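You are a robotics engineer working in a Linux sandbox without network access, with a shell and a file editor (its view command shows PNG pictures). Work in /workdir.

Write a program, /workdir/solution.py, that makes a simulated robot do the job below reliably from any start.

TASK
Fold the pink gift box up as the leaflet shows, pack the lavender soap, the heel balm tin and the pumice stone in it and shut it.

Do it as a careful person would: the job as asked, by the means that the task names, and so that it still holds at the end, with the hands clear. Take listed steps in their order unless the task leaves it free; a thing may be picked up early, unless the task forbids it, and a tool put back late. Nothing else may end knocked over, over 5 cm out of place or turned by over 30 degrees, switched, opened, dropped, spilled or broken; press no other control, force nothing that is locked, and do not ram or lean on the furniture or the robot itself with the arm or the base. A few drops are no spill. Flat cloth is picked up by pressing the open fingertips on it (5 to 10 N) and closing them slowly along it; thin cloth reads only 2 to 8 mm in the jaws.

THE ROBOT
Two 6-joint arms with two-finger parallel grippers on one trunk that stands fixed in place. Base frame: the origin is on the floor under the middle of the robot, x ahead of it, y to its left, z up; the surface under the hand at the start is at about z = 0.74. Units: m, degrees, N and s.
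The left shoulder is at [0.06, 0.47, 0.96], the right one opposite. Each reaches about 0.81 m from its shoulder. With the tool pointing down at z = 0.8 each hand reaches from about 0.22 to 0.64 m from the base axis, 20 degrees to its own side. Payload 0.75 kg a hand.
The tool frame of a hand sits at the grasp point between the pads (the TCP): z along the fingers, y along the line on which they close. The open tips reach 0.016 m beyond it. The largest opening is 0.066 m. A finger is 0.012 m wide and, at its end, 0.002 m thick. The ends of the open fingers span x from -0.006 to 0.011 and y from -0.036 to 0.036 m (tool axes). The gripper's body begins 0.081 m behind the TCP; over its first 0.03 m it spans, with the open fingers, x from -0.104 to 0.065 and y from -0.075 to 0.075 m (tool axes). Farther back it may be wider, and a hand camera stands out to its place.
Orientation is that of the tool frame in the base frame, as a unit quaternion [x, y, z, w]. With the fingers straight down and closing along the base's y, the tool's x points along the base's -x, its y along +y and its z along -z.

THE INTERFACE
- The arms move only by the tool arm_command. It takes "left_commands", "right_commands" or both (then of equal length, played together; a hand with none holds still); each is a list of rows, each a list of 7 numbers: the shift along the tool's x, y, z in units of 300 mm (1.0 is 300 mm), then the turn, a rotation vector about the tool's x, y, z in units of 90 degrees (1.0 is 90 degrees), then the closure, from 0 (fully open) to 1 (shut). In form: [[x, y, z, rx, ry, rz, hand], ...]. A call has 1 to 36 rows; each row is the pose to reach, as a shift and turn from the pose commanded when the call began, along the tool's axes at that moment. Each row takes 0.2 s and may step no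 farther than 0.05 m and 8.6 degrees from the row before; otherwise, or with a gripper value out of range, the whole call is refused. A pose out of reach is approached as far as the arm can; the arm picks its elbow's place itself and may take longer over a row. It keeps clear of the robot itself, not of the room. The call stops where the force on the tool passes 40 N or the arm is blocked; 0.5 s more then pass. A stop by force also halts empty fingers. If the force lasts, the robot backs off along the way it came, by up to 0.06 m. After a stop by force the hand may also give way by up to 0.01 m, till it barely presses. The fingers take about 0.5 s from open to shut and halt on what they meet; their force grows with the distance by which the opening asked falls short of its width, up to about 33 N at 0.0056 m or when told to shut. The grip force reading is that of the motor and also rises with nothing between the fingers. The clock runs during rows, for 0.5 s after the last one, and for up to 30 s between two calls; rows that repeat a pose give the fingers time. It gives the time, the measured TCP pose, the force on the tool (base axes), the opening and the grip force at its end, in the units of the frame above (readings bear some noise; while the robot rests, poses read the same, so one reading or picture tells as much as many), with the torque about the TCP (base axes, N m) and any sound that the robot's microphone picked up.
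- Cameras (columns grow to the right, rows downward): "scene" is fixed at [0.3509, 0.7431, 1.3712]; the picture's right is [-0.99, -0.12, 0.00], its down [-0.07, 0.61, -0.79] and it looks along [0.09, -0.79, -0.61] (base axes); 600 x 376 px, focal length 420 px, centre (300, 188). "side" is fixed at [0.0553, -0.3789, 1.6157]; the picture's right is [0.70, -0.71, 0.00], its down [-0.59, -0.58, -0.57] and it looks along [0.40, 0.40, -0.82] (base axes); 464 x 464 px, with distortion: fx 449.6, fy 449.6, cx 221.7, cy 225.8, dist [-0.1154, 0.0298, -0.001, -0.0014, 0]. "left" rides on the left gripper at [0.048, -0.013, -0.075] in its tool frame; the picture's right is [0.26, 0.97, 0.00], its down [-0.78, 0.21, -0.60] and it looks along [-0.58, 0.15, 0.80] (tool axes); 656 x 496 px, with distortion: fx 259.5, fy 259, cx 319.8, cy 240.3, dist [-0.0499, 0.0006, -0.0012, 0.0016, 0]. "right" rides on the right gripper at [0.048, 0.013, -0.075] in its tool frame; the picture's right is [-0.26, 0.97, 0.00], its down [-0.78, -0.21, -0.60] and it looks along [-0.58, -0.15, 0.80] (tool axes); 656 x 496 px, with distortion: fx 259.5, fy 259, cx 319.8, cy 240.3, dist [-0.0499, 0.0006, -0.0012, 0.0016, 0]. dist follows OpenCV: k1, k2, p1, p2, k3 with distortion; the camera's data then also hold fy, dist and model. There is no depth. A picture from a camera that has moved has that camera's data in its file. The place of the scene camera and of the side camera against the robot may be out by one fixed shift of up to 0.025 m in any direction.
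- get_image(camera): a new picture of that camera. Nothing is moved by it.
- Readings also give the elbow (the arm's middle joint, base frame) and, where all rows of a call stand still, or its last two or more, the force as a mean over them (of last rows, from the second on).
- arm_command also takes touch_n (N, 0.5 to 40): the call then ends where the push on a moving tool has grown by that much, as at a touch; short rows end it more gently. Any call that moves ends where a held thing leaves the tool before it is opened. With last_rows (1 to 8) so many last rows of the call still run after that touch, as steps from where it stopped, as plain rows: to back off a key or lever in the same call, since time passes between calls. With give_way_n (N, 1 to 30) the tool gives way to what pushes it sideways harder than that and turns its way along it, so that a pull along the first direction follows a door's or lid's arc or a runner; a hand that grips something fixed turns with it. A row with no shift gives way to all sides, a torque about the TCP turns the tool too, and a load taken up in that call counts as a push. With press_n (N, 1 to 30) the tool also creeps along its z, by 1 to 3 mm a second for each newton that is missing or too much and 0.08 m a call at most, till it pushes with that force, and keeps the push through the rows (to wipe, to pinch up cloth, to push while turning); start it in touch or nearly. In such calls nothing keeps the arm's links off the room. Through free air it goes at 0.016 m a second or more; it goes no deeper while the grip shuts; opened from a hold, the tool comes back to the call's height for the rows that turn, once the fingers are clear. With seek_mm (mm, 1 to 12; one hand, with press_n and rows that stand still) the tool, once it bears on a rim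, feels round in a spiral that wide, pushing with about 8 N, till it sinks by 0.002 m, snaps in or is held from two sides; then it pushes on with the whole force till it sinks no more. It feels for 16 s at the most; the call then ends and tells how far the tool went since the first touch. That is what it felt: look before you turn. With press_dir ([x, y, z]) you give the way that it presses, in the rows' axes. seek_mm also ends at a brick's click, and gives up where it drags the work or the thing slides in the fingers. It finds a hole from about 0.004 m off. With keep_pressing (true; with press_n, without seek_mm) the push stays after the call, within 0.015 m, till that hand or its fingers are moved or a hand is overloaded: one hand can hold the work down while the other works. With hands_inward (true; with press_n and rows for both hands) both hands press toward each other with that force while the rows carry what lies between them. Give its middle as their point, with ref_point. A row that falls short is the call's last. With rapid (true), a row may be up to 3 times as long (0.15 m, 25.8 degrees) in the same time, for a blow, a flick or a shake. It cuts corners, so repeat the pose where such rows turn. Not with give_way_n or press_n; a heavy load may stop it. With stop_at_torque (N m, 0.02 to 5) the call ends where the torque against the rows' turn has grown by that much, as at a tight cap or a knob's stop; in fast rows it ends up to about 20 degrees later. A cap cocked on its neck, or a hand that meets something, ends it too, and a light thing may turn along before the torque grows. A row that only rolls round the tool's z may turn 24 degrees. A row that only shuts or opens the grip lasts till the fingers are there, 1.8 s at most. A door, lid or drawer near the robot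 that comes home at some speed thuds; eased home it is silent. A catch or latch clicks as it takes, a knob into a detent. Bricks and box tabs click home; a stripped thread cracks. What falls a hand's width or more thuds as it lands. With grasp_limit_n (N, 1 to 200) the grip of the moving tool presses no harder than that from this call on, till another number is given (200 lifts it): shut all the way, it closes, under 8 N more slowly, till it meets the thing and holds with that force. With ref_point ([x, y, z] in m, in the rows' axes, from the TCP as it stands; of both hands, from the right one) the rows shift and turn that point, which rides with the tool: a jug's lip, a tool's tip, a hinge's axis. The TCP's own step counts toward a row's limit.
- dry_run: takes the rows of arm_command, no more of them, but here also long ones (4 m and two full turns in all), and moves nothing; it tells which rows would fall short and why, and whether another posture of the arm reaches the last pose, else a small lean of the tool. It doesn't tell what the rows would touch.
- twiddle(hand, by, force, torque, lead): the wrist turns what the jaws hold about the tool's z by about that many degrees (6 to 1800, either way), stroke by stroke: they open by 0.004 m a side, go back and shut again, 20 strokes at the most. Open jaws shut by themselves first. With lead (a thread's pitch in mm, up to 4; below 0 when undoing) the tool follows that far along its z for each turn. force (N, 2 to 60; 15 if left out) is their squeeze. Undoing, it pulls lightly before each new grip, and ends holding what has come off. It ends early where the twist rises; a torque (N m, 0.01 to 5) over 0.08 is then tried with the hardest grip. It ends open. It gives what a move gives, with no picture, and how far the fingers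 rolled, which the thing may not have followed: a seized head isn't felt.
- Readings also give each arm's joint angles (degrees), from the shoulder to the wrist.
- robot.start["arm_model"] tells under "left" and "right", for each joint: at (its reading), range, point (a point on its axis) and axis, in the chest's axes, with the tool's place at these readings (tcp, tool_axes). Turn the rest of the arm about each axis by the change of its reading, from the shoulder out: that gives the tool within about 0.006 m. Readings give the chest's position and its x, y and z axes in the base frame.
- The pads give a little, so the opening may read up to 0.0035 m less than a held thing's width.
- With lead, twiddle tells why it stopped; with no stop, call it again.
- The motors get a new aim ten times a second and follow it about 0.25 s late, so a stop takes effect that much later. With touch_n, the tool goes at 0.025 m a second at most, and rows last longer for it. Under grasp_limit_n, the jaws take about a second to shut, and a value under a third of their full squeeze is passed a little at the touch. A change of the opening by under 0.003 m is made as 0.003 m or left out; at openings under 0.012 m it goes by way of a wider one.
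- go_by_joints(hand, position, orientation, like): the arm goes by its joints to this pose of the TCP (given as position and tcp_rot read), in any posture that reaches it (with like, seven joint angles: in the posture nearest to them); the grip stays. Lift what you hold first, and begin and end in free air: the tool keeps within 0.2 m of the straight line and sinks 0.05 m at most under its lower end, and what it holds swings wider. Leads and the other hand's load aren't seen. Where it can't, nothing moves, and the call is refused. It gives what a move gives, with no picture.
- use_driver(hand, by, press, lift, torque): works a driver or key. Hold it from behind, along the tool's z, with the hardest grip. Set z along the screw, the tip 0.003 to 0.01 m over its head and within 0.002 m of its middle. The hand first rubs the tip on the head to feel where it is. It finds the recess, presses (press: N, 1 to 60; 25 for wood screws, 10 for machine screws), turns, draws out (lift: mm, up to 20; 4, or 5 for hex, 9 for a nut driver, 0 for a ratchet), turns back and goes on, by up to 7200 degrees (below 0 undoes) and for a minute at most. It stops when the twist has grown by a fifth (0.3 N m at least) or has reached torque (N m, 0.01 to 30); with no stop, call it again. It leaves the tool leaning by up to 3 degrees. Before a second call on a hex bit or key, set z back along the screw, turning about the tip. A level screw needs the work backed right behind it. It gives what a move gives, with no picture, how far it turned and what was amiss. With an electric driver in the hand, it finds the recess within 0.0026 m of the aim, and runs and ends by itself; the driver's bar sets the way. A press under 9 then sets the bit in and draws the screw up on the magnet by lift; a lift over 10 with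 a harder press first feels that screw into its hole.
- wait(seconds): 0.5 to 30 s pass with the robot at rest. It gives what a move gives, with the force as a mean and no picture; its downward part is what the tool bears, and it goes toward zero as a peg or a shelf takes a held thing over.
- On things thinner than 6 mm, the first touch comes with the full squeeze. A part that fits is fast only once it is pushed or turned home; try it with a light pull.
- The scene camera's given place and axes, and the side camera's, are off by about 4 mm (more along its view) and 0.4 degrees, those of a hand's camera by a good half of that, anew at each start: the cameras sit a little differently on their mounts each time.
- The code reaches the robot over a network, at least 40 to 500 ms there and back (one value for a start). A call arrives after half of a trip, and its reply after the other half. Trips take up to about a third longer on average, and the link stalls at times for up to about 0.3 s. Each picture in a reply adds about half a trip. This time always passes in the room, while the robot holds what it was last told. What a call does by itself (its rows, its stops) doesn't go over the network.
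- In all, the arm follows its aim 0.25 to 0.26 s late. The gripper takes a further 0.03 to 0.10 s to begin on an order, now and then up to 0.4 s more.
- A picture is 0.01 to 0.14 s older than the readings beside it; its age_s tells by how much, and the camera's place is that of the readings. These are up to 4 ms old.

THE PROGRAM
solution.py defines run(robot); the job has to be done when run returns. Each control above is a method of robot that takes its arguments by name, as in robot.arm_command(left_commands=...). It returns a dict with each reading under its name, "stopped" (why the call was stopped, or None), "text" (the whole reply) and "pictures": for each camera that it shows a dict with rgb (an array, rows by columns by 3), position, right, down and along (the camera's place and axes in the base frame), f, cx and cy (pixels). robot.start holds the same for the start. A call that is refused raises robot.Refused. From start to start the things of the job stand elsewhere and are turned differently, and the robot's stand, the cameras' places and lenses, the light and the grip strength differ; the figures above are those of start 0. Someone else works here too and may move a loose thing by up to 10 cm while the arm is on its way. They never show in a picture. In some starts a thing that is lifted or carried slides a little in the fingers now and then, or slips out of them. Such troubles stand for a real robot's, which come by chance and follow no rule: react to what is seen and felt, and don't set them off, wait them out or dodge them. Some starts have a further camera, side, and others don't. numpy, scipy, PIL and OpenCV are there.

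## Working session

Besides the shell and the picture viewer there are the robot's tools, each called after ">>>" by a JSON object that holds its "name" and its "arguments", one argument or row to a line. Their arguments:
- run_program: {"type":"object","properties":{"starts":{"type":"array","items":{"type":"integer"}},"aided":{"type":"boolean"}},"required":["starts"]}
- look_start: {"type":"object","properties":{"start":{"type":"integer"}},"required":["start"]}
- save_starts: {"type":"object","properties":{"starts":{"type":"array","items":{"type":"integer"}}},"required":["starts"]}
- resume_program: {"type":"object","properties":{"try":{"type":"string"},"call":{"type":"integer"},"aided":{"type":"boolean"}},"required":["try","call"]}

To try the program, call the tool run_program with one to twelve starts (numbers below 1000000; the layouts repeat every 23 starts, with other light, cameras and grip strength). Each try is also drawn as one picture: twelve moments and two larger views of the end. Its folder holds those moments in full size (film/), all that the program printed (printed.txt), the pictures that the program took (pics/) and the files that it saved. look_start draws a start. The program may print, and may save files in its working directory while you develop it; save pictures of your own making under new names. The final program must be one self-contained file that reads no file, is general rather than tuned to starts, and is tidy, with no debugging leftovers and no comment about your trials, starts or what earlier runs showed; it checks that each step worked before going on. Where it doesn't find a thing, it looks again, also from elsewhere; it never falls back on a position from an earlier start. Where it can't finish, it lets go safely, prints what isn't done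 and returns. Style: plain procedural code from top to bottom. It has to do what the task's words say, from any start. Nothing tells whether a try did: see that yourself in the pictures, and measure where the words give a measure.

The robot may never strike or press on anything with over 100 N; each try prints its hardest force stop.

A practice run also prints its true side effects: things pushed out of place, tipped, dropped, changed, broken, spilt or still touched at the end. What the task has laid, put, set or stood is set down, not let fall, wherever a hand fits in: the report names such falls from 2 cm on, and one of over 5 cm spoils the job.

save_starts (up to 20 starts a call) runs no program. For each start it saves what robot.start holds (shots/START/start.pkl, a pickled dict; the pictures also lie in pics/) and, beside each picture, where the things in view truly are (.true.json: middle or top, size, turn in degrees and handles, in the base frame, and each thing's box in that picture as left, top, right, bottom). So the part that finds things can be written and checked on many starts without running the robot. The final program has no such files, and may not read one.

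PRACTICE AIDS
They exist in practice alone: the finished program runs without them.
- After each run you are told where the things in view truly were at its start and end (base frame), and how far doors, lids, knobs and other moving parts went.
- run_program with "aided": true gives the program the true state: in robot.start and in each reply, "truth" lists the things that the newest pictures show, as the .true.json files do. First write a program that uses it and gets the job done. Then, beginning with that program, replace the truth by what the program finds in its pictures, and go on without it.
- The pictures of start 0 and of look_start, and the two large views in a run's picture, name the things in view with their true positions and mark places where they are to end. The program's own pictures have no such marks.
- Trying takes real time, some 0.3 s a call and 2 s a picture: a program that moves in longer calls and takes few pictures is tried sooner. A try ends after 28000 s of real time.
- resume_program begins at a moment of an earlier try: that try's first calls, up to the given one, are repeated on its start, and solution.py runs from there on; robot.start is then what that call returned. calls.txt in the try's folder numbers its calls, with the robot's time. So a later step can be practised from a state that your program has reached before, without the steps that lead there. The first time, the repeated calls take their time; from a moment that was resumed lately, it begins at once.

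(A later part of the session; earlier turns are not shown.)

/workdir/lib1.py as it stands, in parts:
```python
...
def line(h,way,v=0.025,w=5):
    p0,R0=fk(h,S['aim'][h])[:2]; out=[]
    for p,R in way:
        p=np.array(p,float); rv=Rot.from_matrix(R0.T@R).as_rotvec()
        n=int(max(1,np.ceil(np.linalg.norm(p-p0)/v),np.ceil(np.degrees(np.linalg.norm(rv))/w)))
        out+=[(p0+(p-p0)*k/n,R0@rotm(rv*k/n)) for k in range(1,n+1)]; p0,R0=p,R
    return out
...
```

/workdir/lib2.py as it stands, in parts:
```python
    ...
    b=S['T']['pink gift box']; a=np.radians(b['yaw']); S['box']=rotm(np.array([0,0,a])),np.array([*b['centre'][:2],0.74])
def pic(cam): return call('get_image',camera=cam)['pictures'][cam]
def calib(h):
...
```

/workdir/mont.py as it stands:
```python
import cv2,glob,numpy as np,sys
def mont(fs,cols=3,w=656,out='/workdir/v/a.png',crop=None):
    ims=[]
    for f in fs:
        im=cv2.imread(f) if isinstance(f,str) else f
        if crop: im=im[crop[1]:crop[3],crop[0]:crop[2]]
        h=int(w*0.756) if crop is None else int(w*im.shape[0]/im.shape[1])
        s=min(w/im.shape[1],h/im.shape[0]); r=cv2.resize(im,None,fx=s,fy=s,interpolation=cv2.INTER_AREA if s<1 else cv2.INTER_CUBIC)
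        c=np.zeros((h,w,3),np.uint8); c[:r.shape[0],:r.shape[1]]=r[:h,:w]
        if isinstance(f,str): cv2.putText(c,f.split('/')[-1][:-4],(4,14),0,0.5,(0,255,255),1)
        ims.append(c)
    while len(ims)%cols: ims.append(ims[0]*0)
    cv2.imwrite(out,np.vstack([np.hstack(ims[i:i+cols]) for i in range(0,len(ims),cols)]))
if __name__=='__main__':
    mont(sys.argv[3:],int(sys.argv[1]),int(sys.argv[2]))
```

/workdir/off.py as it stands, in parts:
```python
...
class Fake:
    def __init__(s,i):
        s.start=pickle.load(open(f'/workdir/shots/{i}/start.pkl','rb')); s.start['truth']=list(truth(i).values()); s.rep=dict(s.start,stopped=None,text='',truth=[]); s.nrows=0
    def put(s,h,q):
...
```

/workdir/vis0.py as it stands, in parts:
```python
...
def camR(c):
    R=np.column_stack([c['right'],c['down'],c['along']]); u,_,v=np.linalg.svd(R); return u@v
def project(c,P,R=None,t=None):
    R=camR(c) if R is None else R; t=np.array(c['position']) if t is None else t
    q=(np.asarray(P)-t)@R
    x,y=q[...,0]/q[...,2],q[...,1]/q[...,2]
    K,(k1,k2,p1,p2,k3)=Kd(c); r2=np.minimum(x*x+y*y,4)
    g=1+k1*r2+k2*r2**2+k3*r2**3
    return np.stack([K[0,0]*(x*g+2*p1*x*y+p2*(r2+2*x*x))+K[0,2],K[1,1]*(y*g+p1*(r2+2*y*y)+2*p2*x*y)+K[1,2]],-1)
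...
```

View /workdir/v/a.png

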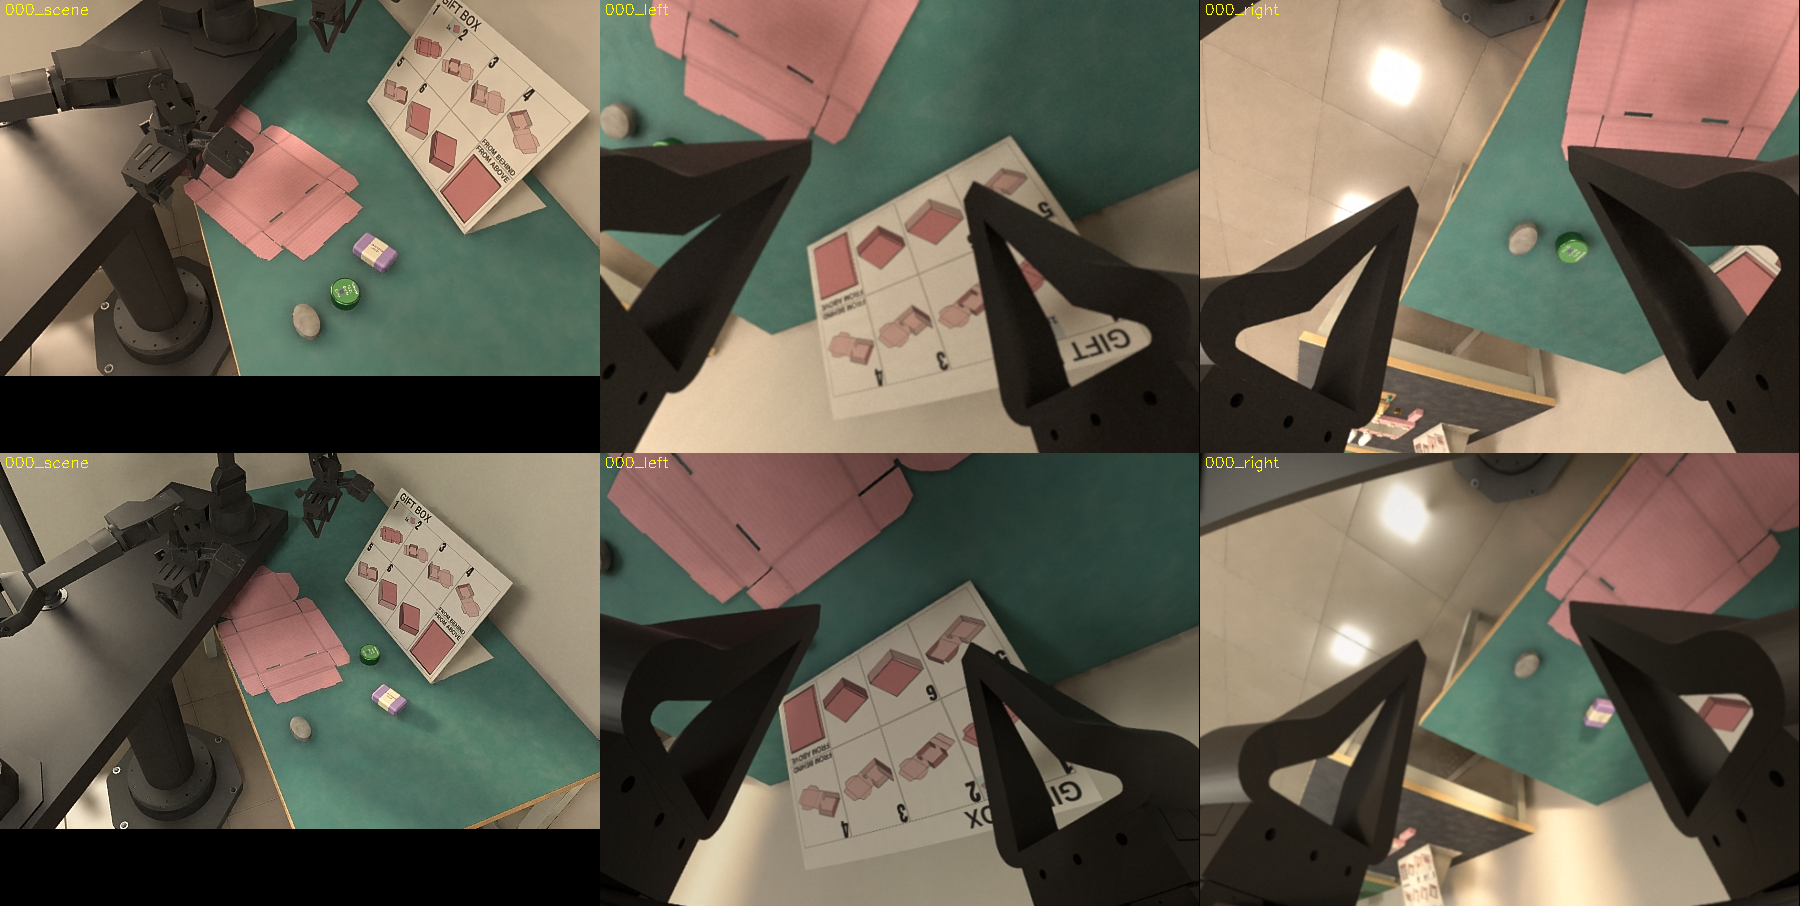

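```bash
cd /workdir && cat > top.py <<'E'
import sys
from vis0 import *
from mont import mont
def top(c,z=0.741,s=700):
    xs=np.linspace(1.0,0.0,s); ys=np.linspace(0.7,-0.5,int(s*1.2)); Y,X=np.meshgrid(ys,xs); P=np.stack([X,Y,X*0+z],-1)
    uv=project(c,P).astype(np.float32); uv[((P-c['position'])@camR(c))[...,2]<0.03]=-5
    im=cv2.remap(c['rgb'],uv[...,0],uv[...,1],cv2.INTER_LINEAR)[:,:,::-1].copy()
    for x in np.arange(0,1.01,0.1): r=int((1-x)*s); cv2.line(im,(0,r),(2000,r),(90,90,90),1); cv2.putText(im,f'{x:.1f}',(0,r-2),0,0.45,(0,255,255),1)
    for y in np.arange(-0.5,0.71,0.1): r=int((0.7-y)*s); cv2.line(im,(r,0),(r,2000),(90,90,90),1); cv2.putText(im,f'{y:.1f}',(r,12),0,0.45,(0,255,255),1)
    return im
if __name__=='__main__':
    ims=[]
    for i in sys.argv[1:]:
        s=pickle.load(open(f'shots/{i}/start.pkl','rb'))['pictures']; ims+=[top(s['scene']),top(s['right'])]
    mont(ims,2,840)
E
python3 top.py 3 21
```

```text
(no output)
```

View /workdir/v/a.png

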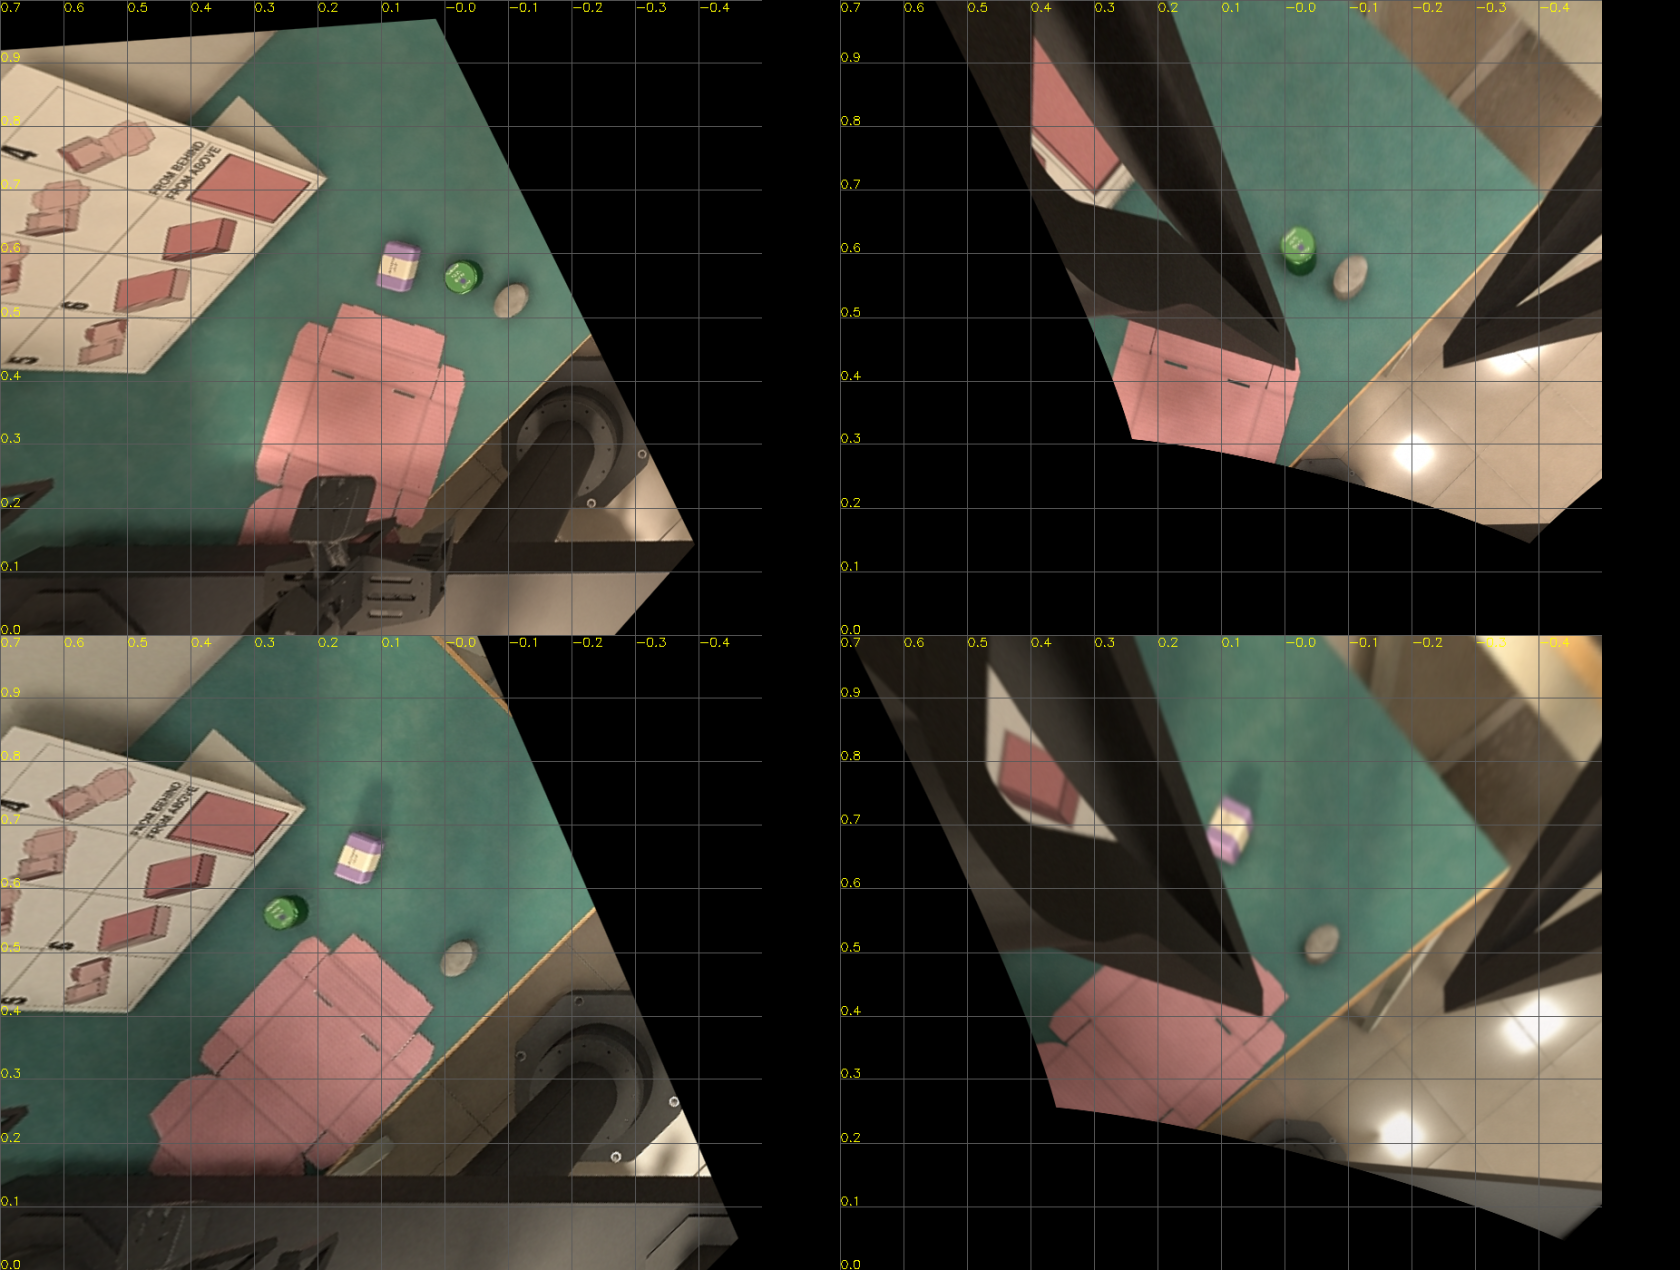

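```bash
cd /workdir && ls runs/021_start6 runs/025_start6 | head -40; cat opt.py; for r in 019 020 021 022; do ls -d runs/${r}*; grep -v calib runs/${r}*/log.txt | sed 's/  */ /g' | cut -c1-230 | head -14; done
```

```text
runs/021_start6:
A.pkl
B.pkl
C.pkl
D.pkl
E.pkl
calls.txt
film
film.png
log.txt
printed.txt
solution.py

runs/025_start6:
F.pkl
G.pkl
H.pkl
calls.txt
film
film.png
log.txt
pics
printed.txt
solution.py
import sys
from ops import *
import off, pickle
load_arms(pickle.load(open('shots/6/start.pkl','rb')))
SC={'reach':1,'j5':1,'j46':1.5,'table':0.8,'platf':0.8,'leaflet':0.7,'card':1.3,'hands':0.6,'j2':5}
def post(h,w,q=None):
    sg=1 if h=='left' else -1; d=w[0][:2]-[0.06,sg*0.47]
    for q0 in ([q] if q is not None else [[-sg*np.arctan2(d[1],d[0]),0.6,1.3,0,1.0,j] for j in (0,-2,2)]):
        q1,e=ik(h,w[0],w[1],q0)
        if e<5e-4 and q1[4]>0: return q1,0
    return q1,e+1e-3
def score(h,ways,holder,hw,angs):
    qh,e=post(holder,hw); bad=e; q=None; worst={}
    for w,a in zip(ways,angs):
        q,e=post(h,w,q); bad+=e; m=off.metrics({h:(q,w[2]),holder:(qh,0)},a); m['a.j2']=70-np.degrees(max(q[1],qh[1]))
        for k,v in m.items(): worst[k]=min(worst.get(k,1e9),v)
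    v=np.array([x*SC[k.split('.')[-1]] for k,x in worst.items()])
    return -np.log(np.exp(-v/5).sum())*5-bad*3000,{k:round(x) for k,x in worst.items() if x*SC[k.split('.')[-1]]<40}
def search(f,x0,lo,hi,n=260,seed=0):
    r=np.random.default_rng(seed); x=np.array(x0,float); lo,hi=np.array(lo,float),np.array(hi,float); best=f(x)
    for i in range(n):
        y=np.clip(x+(hi-lo)*r.normal(size=len(x))*0.3*(1-i/n*0.85)*(r.random(len(x))<0.35),lo,hi); s=f(y)
        if s[0]>best[0]: x,best=y,s
    return np.round(x),round(best[0],1),best[1]
def foldways(name,along,L,al,be,s,top):
    _,o,u,_=PANELS[name]; u=np.array([*u,0.]); O=np.array([*o,1.5])+along*np.abs(np.cross(UP,u)); R=liftR(u,al,be,s); out=[W(O+(L+10)*u,R,low(R,33*s),g=66)]
    ths=[0]+[t for t in (60,100,135) if t<top]+[top]
    for th in ths[1:]:
        e,n=axes(u,th); g=np.interp(th,[60,110],[66,22]); out.append(W(O+(L-9)*e,R,low(R,g/2*s),g=g))
    return out,ths
BUILT={n:90 for n in PANELS if 'side' in n or 'ear' in n or n in('front wall','wall top','inner wall')}
if __name__=='__main__':
    k=sys.argv[1]
    name,h,holder,s,L,top,ang0,x0,lo,hi={
    'near':('left lid wing','right','left',1,40,160,BUILT,[420,0,10,10,20,40,230,25,80,-100],[380,-10,0,8,-10,-20,150,0,0,-200],[450,25,35,20,35,70,255,35,160,200]),
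    'nearL':('left lid wing','left','right',-1,40,160,BUILT,[420,0,30,10,20,50,150,25,-80,110],[380,-10,0,8,-10,-20,148,0,-160,-200],[450,25,35,20,35,70,255,35,0,200]),
    'far':('right lid wing','left','right',-1,40,160,BUILT,[400,0,25,10,18,-30,155,28,-115,110],[380,-10,0,8,-10,-60,148,0,-160,-200],[450,25,35,20,35,20,255,35,0,200]),
    'flap':('lid flap','left','right',1,40,172,dict(BUILT,**{'left lid wing':95,'right lid wing':95}),[400,0,0,15,0,0,190,30,-115,110],[380,-10,-40,8,-25,-50,185,0,-160,-200],[450,25,40,30,25,50,230,40,0,200])}[k]
    def f(x):
        setbox(x[0]/1000,-0.06,x[1]); ways,ths=foldways(name,x[2],L,x[3],x[4],s,top); R=lean(*x[7:])
        return score(h,ways,holder,W((x[5],x[6],3),R,low(R)),[dict(ang0,**{name:t}) for t in ths])
    print(k,'[bx yaw along al be hx hy tilt toward cam]',*search(f,x0,lo,hi,n=500))
runs/019_start6
[-1.2 1.9 33.9]
left side al10 be0 N12 touch [2.6 1.2 1. ] push [-1.7 3.6 1.6] | [-18. 5.8 33.6] [-17.9 -12.1 5.1] 42 | [-18.7 5.8 34.4] [-17.2 -9.4 6.4] 43 left side=20 box=[0.465, 0.048, 0.741],2.0,t0
dragged [0.4 0.1 0. ] box=[0.372, 0.078, 0.741],0.0,t0 [(array([50., 4., 3.]), array([54.5, 7.6, 3.3]))]
hold right [-45.4 10.8 4.2] [-1.7 0.8 34.1] box=[0.371, 0.078, 0.741],0.0,t0
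saved C at call 48
right side al28 be32 N12 touch [1.7 1.1 0.9] push [-0.2 -0.8 1.6] | [-9.8 2.9 26.9] [24.2 -5.9 1.6] 32 | [-10.4 3.4 27.6] [21.3 -3.9 2. ] 33 right side=13 box=[0.369, 0.08, 0.741],1.0,t0
saved D at call 58
runs/020_start6
left side touch [2.8 1.6 1.3] push [-3.3 5.5 1.2] | [-12.5 14.1 16.9] [-11.3 -0.1 -6.3] 19 left side=4 box=[0.466, 0.046, 0.741],4.0,t0
 over [ 35.2 164. ] left side=4 box=[0.467, 0.046, 0.741],4.0,t0 [-5.4 -6.7 1.7]
 held [ 35.2 164.3] left side=4 box=[0.467, 0.046, 0.741],4.0,t0
 set left side=4 box=[0.466, 0.046, 0.741],4.0,t0
saved B at call 42
dragged [0.4 0.1 0. ] box=[0.377, 0.075, 0.741],2.0,t0 [(array([44.3, 3.8, 3. ]), array([47.8, 7.4, 3.6]))]
hold right [-36.7 -14.3 4.5] [-3.2 -6.1 31.7] box=[0.377, 0.078, 0.741],2.0,t0
saved C at call 50
STOP 58 stopped in row 10 (right hand): the force on the tool passed its limit at 40 N (the readings are from after the stop); the commanded pose is now the measured one
right side touch [3.3 1.5 1. ] push [-0.3 -2.9 1.7] | [-4.5 1.4 12.9] [-8.5 5.2 2.9] 0 right side=0 box=[0.372, 0.08, 0.742],3.0,t0
 over [ 38.4 148.4] right side=0 box=[0.372, 0.08, 0.742],3.0,t0 [ 6.1 -3.2 -1.3]
 more [ 38.8 150.9] right side=0 box=[0.372, 0.08, 0.742],3.0,t0 [-1.6 1.3 0.2]
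 held [ 39.1 151.1] right side=0 box=[0.372, 0.08, 0.742],3.0,t0
 set right side=0 box=[0.372, 0.08, 0.742],3.0,t0
runs/021_start6
hold left [-2.7 31.7 2.1] [-5.7 7.2 17.9] box=[0.462, -0.008, 0.741],1.0,t0
dragged [0.4 0. 0. ] box=[0.407, 0.038, 0.741],-1.0,t0 [(array([-0., 30., 3.]), array([ 1.7, 31.7, 2.7]))]
hold left [120.6 40. 2.1] [ 2.9 -2. 19.8] box=[0.408, 0.038, 0.742],-1.0,t0
saved A at call 26
right side touch [5.3 1.5 1. ] push [-0. 4.1 1. ] box=[0.408, 0.038, 0.742],-1.0,t0 | [210.9 54.4] [-6.6 -8.5 -2.4] [ 3. -3.4 20. ] right side=2 box=[0.408, 0.036, 0.744],0.0,t2
 held [211.1 54.4] right side=2 box=[0.408, 0.036, 0.744],0.0,t2 back [229. 12.] right side=2 box=[0.408, 0.036, 0.744],0.0,t2 set right side=4 box=[0.408, 0.037, 0.742],0.0,t0
hold right [-121.5 -39.6 3.2] [ 1.4 2.2 23.1] box=[0.408, 0.037, 0.742],0.0,t0
saved B at call 44
left side near [-1.4 2. 3.5] push [-1.4 1.9 3.4] box=[0.408, 0.037, 0.742],0.0,t0 | [228.8 51.2] [12. -7.2 -0.7] [ 0.9 0. 25.4] left side=47 box=[0.376, 0.037, 0.812],-1.0,t48
 held [228.5 51.4] left side=48 box=[0.376, 0.037, 0.812],-1.0,t48 back [228.9 12.2] left side=1 box=[0.408, 0.038, 0.743],0.0,t1 set left side=9 box=[0.406, 0.036, 0.742],1.0,t0
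hold right [-34.4 -14.8 4.8] [-1.8 -1.9 21.1] box=[0.406, 0.037, 0.741],1.0,t0
saved C at call 62
right side over [ 34.4 138.8] right side=135 box=[0.404, 0.039, 0.741],3.0,t0 [ 8.2 -3.3 3.9] more [ 34. 139.3] 136 more [ 32.1 141.9] 138 more [ 29.2 144.9] 141 held [ 29.2 147. ] 144 set right side=85 box=[0.404, 0.039, 0.741],3
hold left [38.5 13.7 3.4] [-2.8 4.9 19.5] box=[0.404, 0.038, 0.741],3.0,t0
runs/022_start6
al8 N5 rows6 [5.3 0.4 0.9] [-1.8 3.9 1.1] | [-5.3 7.1 33.4] [-6.1 -3.3 -5.1] t8 r8 l2 | t8 r8 l2 box=[0.409, 0.037, 0.742],0.0,t0
al8 N8 rows6 [ 3.8 -1.4 0.6] [ 1.9 -0. 1.1] | [-5.8 4.5 33.8] [-8.4 -1.8 -4.1] t8 r8 l2 | t8 r8 l2 box=[0.41, 0.036, 0.742],0.0,t0
al8 N11 rows6 [4.2 0.2 0.7] [-2.2 3.4 0.8] | [-10.7 10.2 32.2] [-11.6 -2.5 -4.2] t8 r8 l1 | t8 r8 l2 box=[0.416, 0.035, 0.742],2.0,t0
al8 N5 rows14 [ 3.4 -0.5 1.1] [-1. 2.7 0.9] | [-5. 5.3 35.7] [-4.3 -0.6 -4.6] t8 r8 l2 | t8 r8 l2 box=[0.416, 0.035, 0.742],2.0,t0
al8 N8 rows14 [4.6 1.5 0.8] [-1.9 5.2 0.9] | [-6. 8.6 34.3] [-8.1 -1.4 -5.1] t8 r8 l2 | t8 r8 l2 box=[0.417, 0.034, 0.742],3.0,t0
al14 N5 rows6 [ 4.4 -0.5 1. ] [-1.5 3. 1.1] | [-5.1 4.2 35.3] [-5.6 -1.9 -4.8] t8 r8 l2 | t8 r8 l2 box=[0.417, 0.034, 0.742],3.0,t0
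al14 N8 rows6 [ 4.5 -0.8 1. ] [-1. 3.7 1. ] | [-5.7 6.7 32.8] [-8.2 -2.6 -5. ] t8 r8 l2 | t8 r8 l2 box=[0.418, 0.033, 0.742],3.0,t0
al0 N8 rows6 [ 3.9 -1.7 3.3] [-1.9 1.9 2.9] | [-6.2 5.1 34.2] [-10.5 -4.5 -3.4] t7 r7 l3 | t7 r7 l3 box=[0.419, 0.034, 0.742],4.0,t0
al8 N3 rows6 [ 5.5 -0.5 0.8] [3.6 1.6 1.1] | [-9.7 4.2 39.7] [ 0.6 0.4 -4.5] t0 r-0 l1 | t0 r-0 l1 box=[0.419, 0.034, 0.741],4.0,t0
al8 N8 rows3 [ 2.7 -0.5 0.8] [-1.8 2.7 1.1] | [-5.6 5.5 34.8] [-9.8 -2.3 -4. ] t8 r8 l2 | t8 r8 l2 box=[0.42, 0.033, 0.742],4.0,t0
```

```bash
cd /workdir && ls && wc -l *.py && cat kin.py && cat model.py
```

```text
A.pkl
B.pkl
C.pkl
D.pkl
D0.pkl
E.pkl
F.pkl
G.pkl
H.pkl
I.pkl
J.pkl
K.pkl
L
L.pkl
M.pkl
N.pkl
O.pkl
__pycache__
ana1.py
ana2.py
ana3.py
ana4.py
ana5.py
cal.pkl
kin.py
lib0.py
lib1.py
lib2.py
log.txt
model.py
mont.py
off.py
ops.py
opt.py
pics
runs
scan1.py
scan2.py
scan3.py
shots
solution.py
start0
tmpl.py
top.py
v
vis0.py
   11 ana1.py
   19 ana2.py
   19 ana3.py
   18 ana4.py
   16 ana5.py
   34 kin.py
   20 lib0.py
  114 lib1.py
  122 lib2.py
   23 model.py
   15 mont.py
   65 off.py
  323 ops.py
   42 opt.py
   18 scan1.py
   39 scan2.py
   12 scan3.py
   18 solution.py
   62 tmpl.py
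   15 top.py
   30 vis0.py
 1035 total
import numpy as np
from scipy.spatial.transform import Rotation as Rot
J6=[0,1,3,4,5,6]
ARM={}
def load_arms(start):
    for h in ('left','right'):
        m=start['arm_model'][h]; chest=np.array(start['chest position'])
        ax=np.array(m['axis'])[J6]; u,_,v=np.linalg.svd(np.array(m['tool_axes']).T)
        ARM[h]=dict(at=np.radians(m['at'])[J6],point=np.array(m['point'])[J6]+chest,axis=ax/np.linalg.norm(ax,axis=1)[:,None],tcp=np.array(m['tcp'])+chest,rot=u@v,lim=np.radians(m['range'])[J6])
def rotm(v):
    a=np.sqrt(v[0]**2+v[1]**2+v[2]**2)
    if a<1e-12: return np.eye(3)
    x,y,z=v/a; K=np.array([[0,-z,y],[z,0,-x],[-y,x,0]])
    return np.eye(3)+np.sin(a)*K+(1-np.cos(a))*K@K
def fk(h,q):
    a=ARM[h]; R=np.eye(3); t=np.zeros(3); P=[];A=[]
    for i in range(6):
        P.append(R@a['point'][i]+t); A.append(R@a['axis'][i])
        r=rotm(a['axis'][i]*(q[i]-a['at'][i])); t=t+R@(a['point'][i]-r@a['point'][i]); R=R@r
    p=R@a['tcp']+t; A=np.array(A); P=np.array(P)
    return p,R@a['rot'],np.vstack([np.cross(A,p-P).T,A.T]),P
def ik(h,p,R,q):
    q=np.array(q,float); lim=ARM[h]['lim']
    for _ in range(60):
        p1,R1,J,_=fk(h,q); e=np.r_[p-p1,0.2*Rot.from_matrix(R@R1.T).as_rotvec()]
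        if np.linalg.norm(e)<2e-5: break
        J[3:]*=0.2; d=np.linalg.solve(J.T@J+1e-5*np.eye(6),J.T@e)
        q=np.clip(q+d*min(1,0.3/np.abs(d).max()),lim[:,0],lim[:,1])
    return q,np.linalg.norm(e)
def joints(rep,h): return np.radians(rep[h+'_joint angles'])[J6]
def frame(z,y):
    z=np.array(z,float); z/=np.linalg.norm(z); y=np.array(y,float); y-=z*(y@z); y/=np.linalg.norm(y)
    return np.column_stack([np.cross(y,z),y,z])
def pose(rep,h): return np.array(rep[h+'_position']), Rot.from_quat(rep[h+'_tcp_rot']).as_matrix()
import numpy as np
from kin import rotm
def _m(poly,s): return [(s*x,y) for x,y in poly][::s]
# name: (parent, hinge point, outward direction, outline)
PANELS={'base':(None,(0,0),(0,1),[(-91.5,-76.5),(91.5,-76.5),(91.5,76.5),(-91.5,76.5)]),
 'front wall':('base',(0,-76.5),(0,-1),[(-91.5,-124.7),(91.5,-124.7),(91.5,-76.5),(-91.5,-76.5)]),
 'wall top':('front wall',(0,-124.7),(0,-1),[(-87,-131.4),(87,-131.4),(87,-124.7),(-87,-124.7)]),
 'inner wall':('wall top',(0,-131.4),(0,-1),[(-86.5,-177.5),(86.5,-177.5),(87,-131.4),(-87,-131.4)]),
 'back wall':('base',(0,76.5),(0,1),[(-91.5,76.5),(91.5,76.5),(91.5,124.5),(-91.5,124.5)]),
 'lid':('back wall',(0,124.5),(0,1),[(-87,124.5),(87,124.5),(87,267.4),(-87,267.4)]),
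 'lid flap':('lid',(0,267.4),(0,1),[(-81.3,267.4),(81.3,267.4),(71,307.7),(-71,307.7)])}
for s,n in ((-1,'left'),(1,'right')):
    PANELS[n+' side']=('base',(s*91.5,0),(s,0),_m([(91.5,-73.3),(139.6,-73.3),(139.6,73.3),(91.5,73.3)],s))
    PANELS[n+' front ear']=(n+' side',(s*117,-73.3),(0,-1),_m([(95,-132.3),(127,-132.3),(138,-111.3),(139.5,-73.3),(95,-73.3)],s))
    PANELS[n+' back ear']=(n+' side',(s*117,73.3),(0,1),_m([(95,73.3),(139.5,73.3),(138,108.7),(127,127.7),(95,127.7)],s))
    PANELS[n+' lid wing']=('lid',(s*87,200),(s,0),_m([(87,129),(100,135.7),(115,150.7),(127,175.7),(127,245.7),(87,260.7)],s))
def panel_poses(ang):
    out={}
    for n,(par,o,u,_) in PANELS.items():
        if par is None: out[n]=(np.eye(3),np.zeros(3)); continue
        R0,t0=out[par]; o=np.array([*o,1.5]); r=rotm(np.cross([*u,0],[0,0,1.])*np.radians(ang.get(n,0)))
        out[n]=(R0@r,R0@(o-r@o)+t0)
    return out
```

```bash
cd /workdir && cat lib2.py
```

```text
import numpy as np, pickle, os
from kin import *
from model import *
from scipy.optimize import least_squares
import tmpl
tmpl.P2[:,1]+=0.0007
from vis0 import *
np.set_printoptions(linewidth=200,suppress=True,precision=1)
HANDS=('left','right')
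S={}
DEAD=np.radians([0.3,0.8,0.55,0.3,0.2,0.3]); SAG=np.radians([0,-1.1,-0.5,0,-0.1,0])
KP=np.array([80.,190,160,25,70,10])
UP=np.array([0,0,1.]); Z3=np.zeros(3); TIP=np.array([5.5,0,16])
HOOK=[]
_log=open('log.txt','w')
def log(*a): print(*a,file=_log,flush=True)
def call(name,**kw):
    rep=getattr(S['robot'],name)(**kw); S['n']+=1
    if 'left_position' in rep: S['last']=rep
    if rep['stopped']: log('STOP',S['n'],rep['stopped'])
    for l in rep['text'].split('\n'):
        if l and not l.startswith(('left_','right_','chest','time_s','taken','stops so far','stopped in')) and 'joints allow' not in l: log('   TXT',S['n'],l)
    for t in rep.get('truth',[]) or []: S['T'][t['name'].replace('pink gift box ','')]=t
    return rep
def init(robot):
    S.update(robot=robot,n=0,last=robot.start,T={},grip={h:66. for h in HANDS},F={h:Z3 for h in HANDS},off={h:np.zeros(6) for h in HANDS},mount={h:np.zeros(3) for h in HANDS},cmd={},aim={},lag={},obs={h:[] for h in HANDS},hist=[])
    load_arms(robot.start); S['ARM']=ARM
    for t in robot.start.get('truth',[]): S['T'][t['name'].replace('pink gift box ','')]=t
def save(name):
    pickle.dump({k:v for k,v in S.items() if k!='robot'},open(name+'.pkl','wb')); log('saved',name,'at call',S['n'])
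def restore(robot,path):
    S.update(pickle.load(open(path,'rb'))); S['robot']=robot; ARM.update(S['ARM'])
def qread(h): return ik(h,*pose(S['last'],h),joints(S['last'],h))[0]
def tool(h): return fk(h,qread(h)+S['off'][h])[:2]
def aim(h): return fk(h,S['aim'][h])[:2]
def reset(h,p,R):
    call('go_by_joints',hand=h,position=list(map(float,p)),orientation=list(map(float,Rot.from_matrix(R).as_quat())))
    S['cmd'][h]=(np.array(p),R); q=qread(h); S['lag'][h]=ik(h,p,R,q)[0]-q-SAG; S['aim'][h]=q+S['off'][h]
def B(P):
    R,t=S['box']; return R@np.array(P,float)/1000+t
def inB(p):
    R,t=S['box']; return R.T@(p-t)*1000
def W(P,R,pt=TIP,g=None,F=None,v=25,n=1):
    "waypoint in the box frame (mm)"
    Rb=S['box'][0]; R=Rb@R
    return (B(P)-R@np.array(pt)/1000,R,g,None if F is None else Rb@np.array(F,float),v,n)
def Wb(p,R,g=None,F=None,v=25,n=1): return (np.array(p,float),R,g,None if F is None else np.array(F,float),v,n)
def stay(h,g=None,F=None,n=1): return (*aim(h),g,None if F is None else S['box'][0]@np.array(F,float),25,n)
def rows(h,way):
    p0,R0=aim(h); g0,F0=S['grip'][h],S['F'][h]; out=[]
    for p,R,g,F,v,n in way:
        g=g0 if g is None else g; F=F0 if F is None else F; rv=Rot.from_matrix(R0.T@R).as_rotvec()
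        n=int(max(n,np.ceil(np.linalg.norm(F-F0)/7),np.ceil(np.linalg.norm(p-p0)*1000/v),np.ceil(np.degrees(np.linalg.norm(rv))/6)))
        out+=[(p0+(p-p0)*s,R0@rotm(rv*s),g0+(g-g0)*s,F0+(F-F0)*s) for s in np.arange(1,n+1)/n]; p0,R0,g0,F0=p,R,g,F
    return out
def play(ways,through=False,**kw):
    ways={**{h:[stay(h,n=2)] for h in S.pop('stale',())},**ways}
    paths={h:rows(h,w) for h,w in ways.items()}; n=max(map(len,paths.values())); cmds={}; qs={}
    for h,path in paths.items():
        path=path+[path[-1]]*(n-len(path)); q=S['aim'][h]; lag=S['lag'][h]; cmds[h]=[]; qs[h]=[]
        for p,R,g,F in path:
            q1,e=ik(h,p,R,q)
            if e>5e-4: raise RuntimeError(f'unreachable {h} {p*1000} {np.degrees(q1)} {e}')
            d=q1-q; lag=lag+(DEAD*np.sign(d)-lag)*(1-np.exp(-np.abs(d)/np.radians(0.4))); q=q1
            cmds[h].append((*fk(h,q-S['off'][h]+SAG+lag+fk(h,q)[2][:3].T@F/KP)[:2],1-g/66)); qs[h].append((q,g))
        S['aim'][h]=q; S['lag'][h]=lag; S['F'][h]=F; S['grip'][h]=g
    for f in HOOK: f(qs)
    i=0
    while i<n:
        args={}
        for h in paths:
            p0,R0=S['cmd'][h]
            args[h+'_commands']=[list(map(float,[*(R0.T@(p-p0)/0.3),*(Rot.from_matrix(R0.T@R).as_rotvec()/(np.pi/2)),min(1,max(0,g))])) for p,R,g in cmds[h][i:i+36]]
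            S['cmd'][h]=cmds[h][i:i+36][-1][:2]
        rep=call('arm_command',**args,**kw)
        if not rep['stopped']: i+=36; continue
        for h in HANDS: S['cmd'][h]=fk(h,qread(h)+SAG)[:2]
        S['stale']=HANDS
        if through and 'left the tool' in rep['stopped']: i+=int(rep['stopped'].split('row ')[1].split()[0])-1; continue
        for h in paths: S['aim'][h]=qread(h)+S['off'][h]; S['lag'][h]=np.zeros(6); S['F'][h]=Z3
        break
    for h in paths: S['hist'].append((h,S['aim'][h]-S['off'][h],ik(h,*S['cmd'][h],S['aim'][h])[0],qread(h),S['last'][h+'_ft_force'],S['last'][h+'_wrist_torque']))
    return rep['stopped']
def go(h,*way,**kw): return play({h:way},**kw)
def settle(*hands,tol=0.001,n=3):
    for _ in range(n):
        late=[h for h in hands if np.linalg.norm(tool(h)[0]-aim(h)[0])>tol]
        if not late: break
        for h in late: S['lag'][h]=np.clip(S['lag'][h]+S['aim'][h]-qread(h)-S['off'][h],-2*DEAD-0.005,2*DEAD+0.005)
        play({h:[stay(h)] for h in late})
def rebox():
    b=S['T']['pink gift box']; a=np.radians(b['yaw']); S['box']=rotm(np.array([0,0,a])),np.array([*b['centre'][:2],0.74])
def pic(cam): return call('get_image',camera=cam)['pictures'][cam]
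def calib(h):
    c=pic(h)
    if c is None: return
    Rb,tb=S['box']; f=tmpl.fit(c,Rb,tb); Rc,tc,_,_,n,md=f
    pm,Rm=pose(S['last'],h); rel=camR(c).T@(pm-np.array(c['position'])); S['obs'][h].append((qread(h),Rb@(tc+Rc@rel)+tb,Rb@Rc@camR(c).T@Rm))
    sig=np.r_[np.radians([0.8,0.8,0.8,2.5,2,2.5]),[0.002]*3]
    def res(x):
        r=[x/sig]
        for q,pt,Rt in S['obs'][h]:
            p,R,_,_=fk(h,q+x[:6]); r+=[(p+R@x[6:]-pt)/0.001,Rot.from_matrix(R@Rt.T).as_rotvec()/0.005]
        return np.concatenate(r)
    x=least_squares(res,np.zeros(9),x_scale=sig).x
    S['aim'][h]=S['aim'][h]+x[:6]-S['off'][h]; S['off'][h]=x[:6]; S['mount'][h]=x[6:]
    log('calib',h,n,round(md,2),np.degrees(x[:6]),x[6:]*1000)
def tipB(h,pt=TIP):
    p,R=tool(h); return inB(p+R@np.array(pt)/1000)
def angles(*names,cam=None):
    if cam: pic(cam)
    b=S['T']['pink gift box']
    return ' '.join(f"{n}={S['T'][n]['now']:.0f}" for n in names if n in S['T'])+f" box={b['centre']},{b['yaw']},t{b['tilt']}"
def force(h): return S['box'][0].T@np.array(S['last'][h+'_ft_force'])
def startup(robot):
    init(robot); D=frame([0,0,-1],[0,1,0]); rebox()
    reset('left',[0.35,0.3,1.0],D); reset('right',[0.35,-0.3,1.0],D)
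    for h,sg in (('left',1),('right',-1)):
        for p,z,y in (((-20,sg*70,150),(0.2,-sg*0.3,-1),(sg*0.6,1,0)),((-30,sg*40,100),(0.1,-sg*0.4,-1),(1,0,0)),((-50,sg*80,120),(0.3,-sg*0.3,-1),(0,1,0))):
            Rb,tb=S['box']; go(h,Wb(np.array(p)/1000+[min(tb[0],0.44),tb[1],0.74],frame(z,np.array(y)*(sg if y[1]==0 else 1)))); calib(h)
        go(h,Wb([0.35,sg*0.3,0.95],D))
    save('cal')
```

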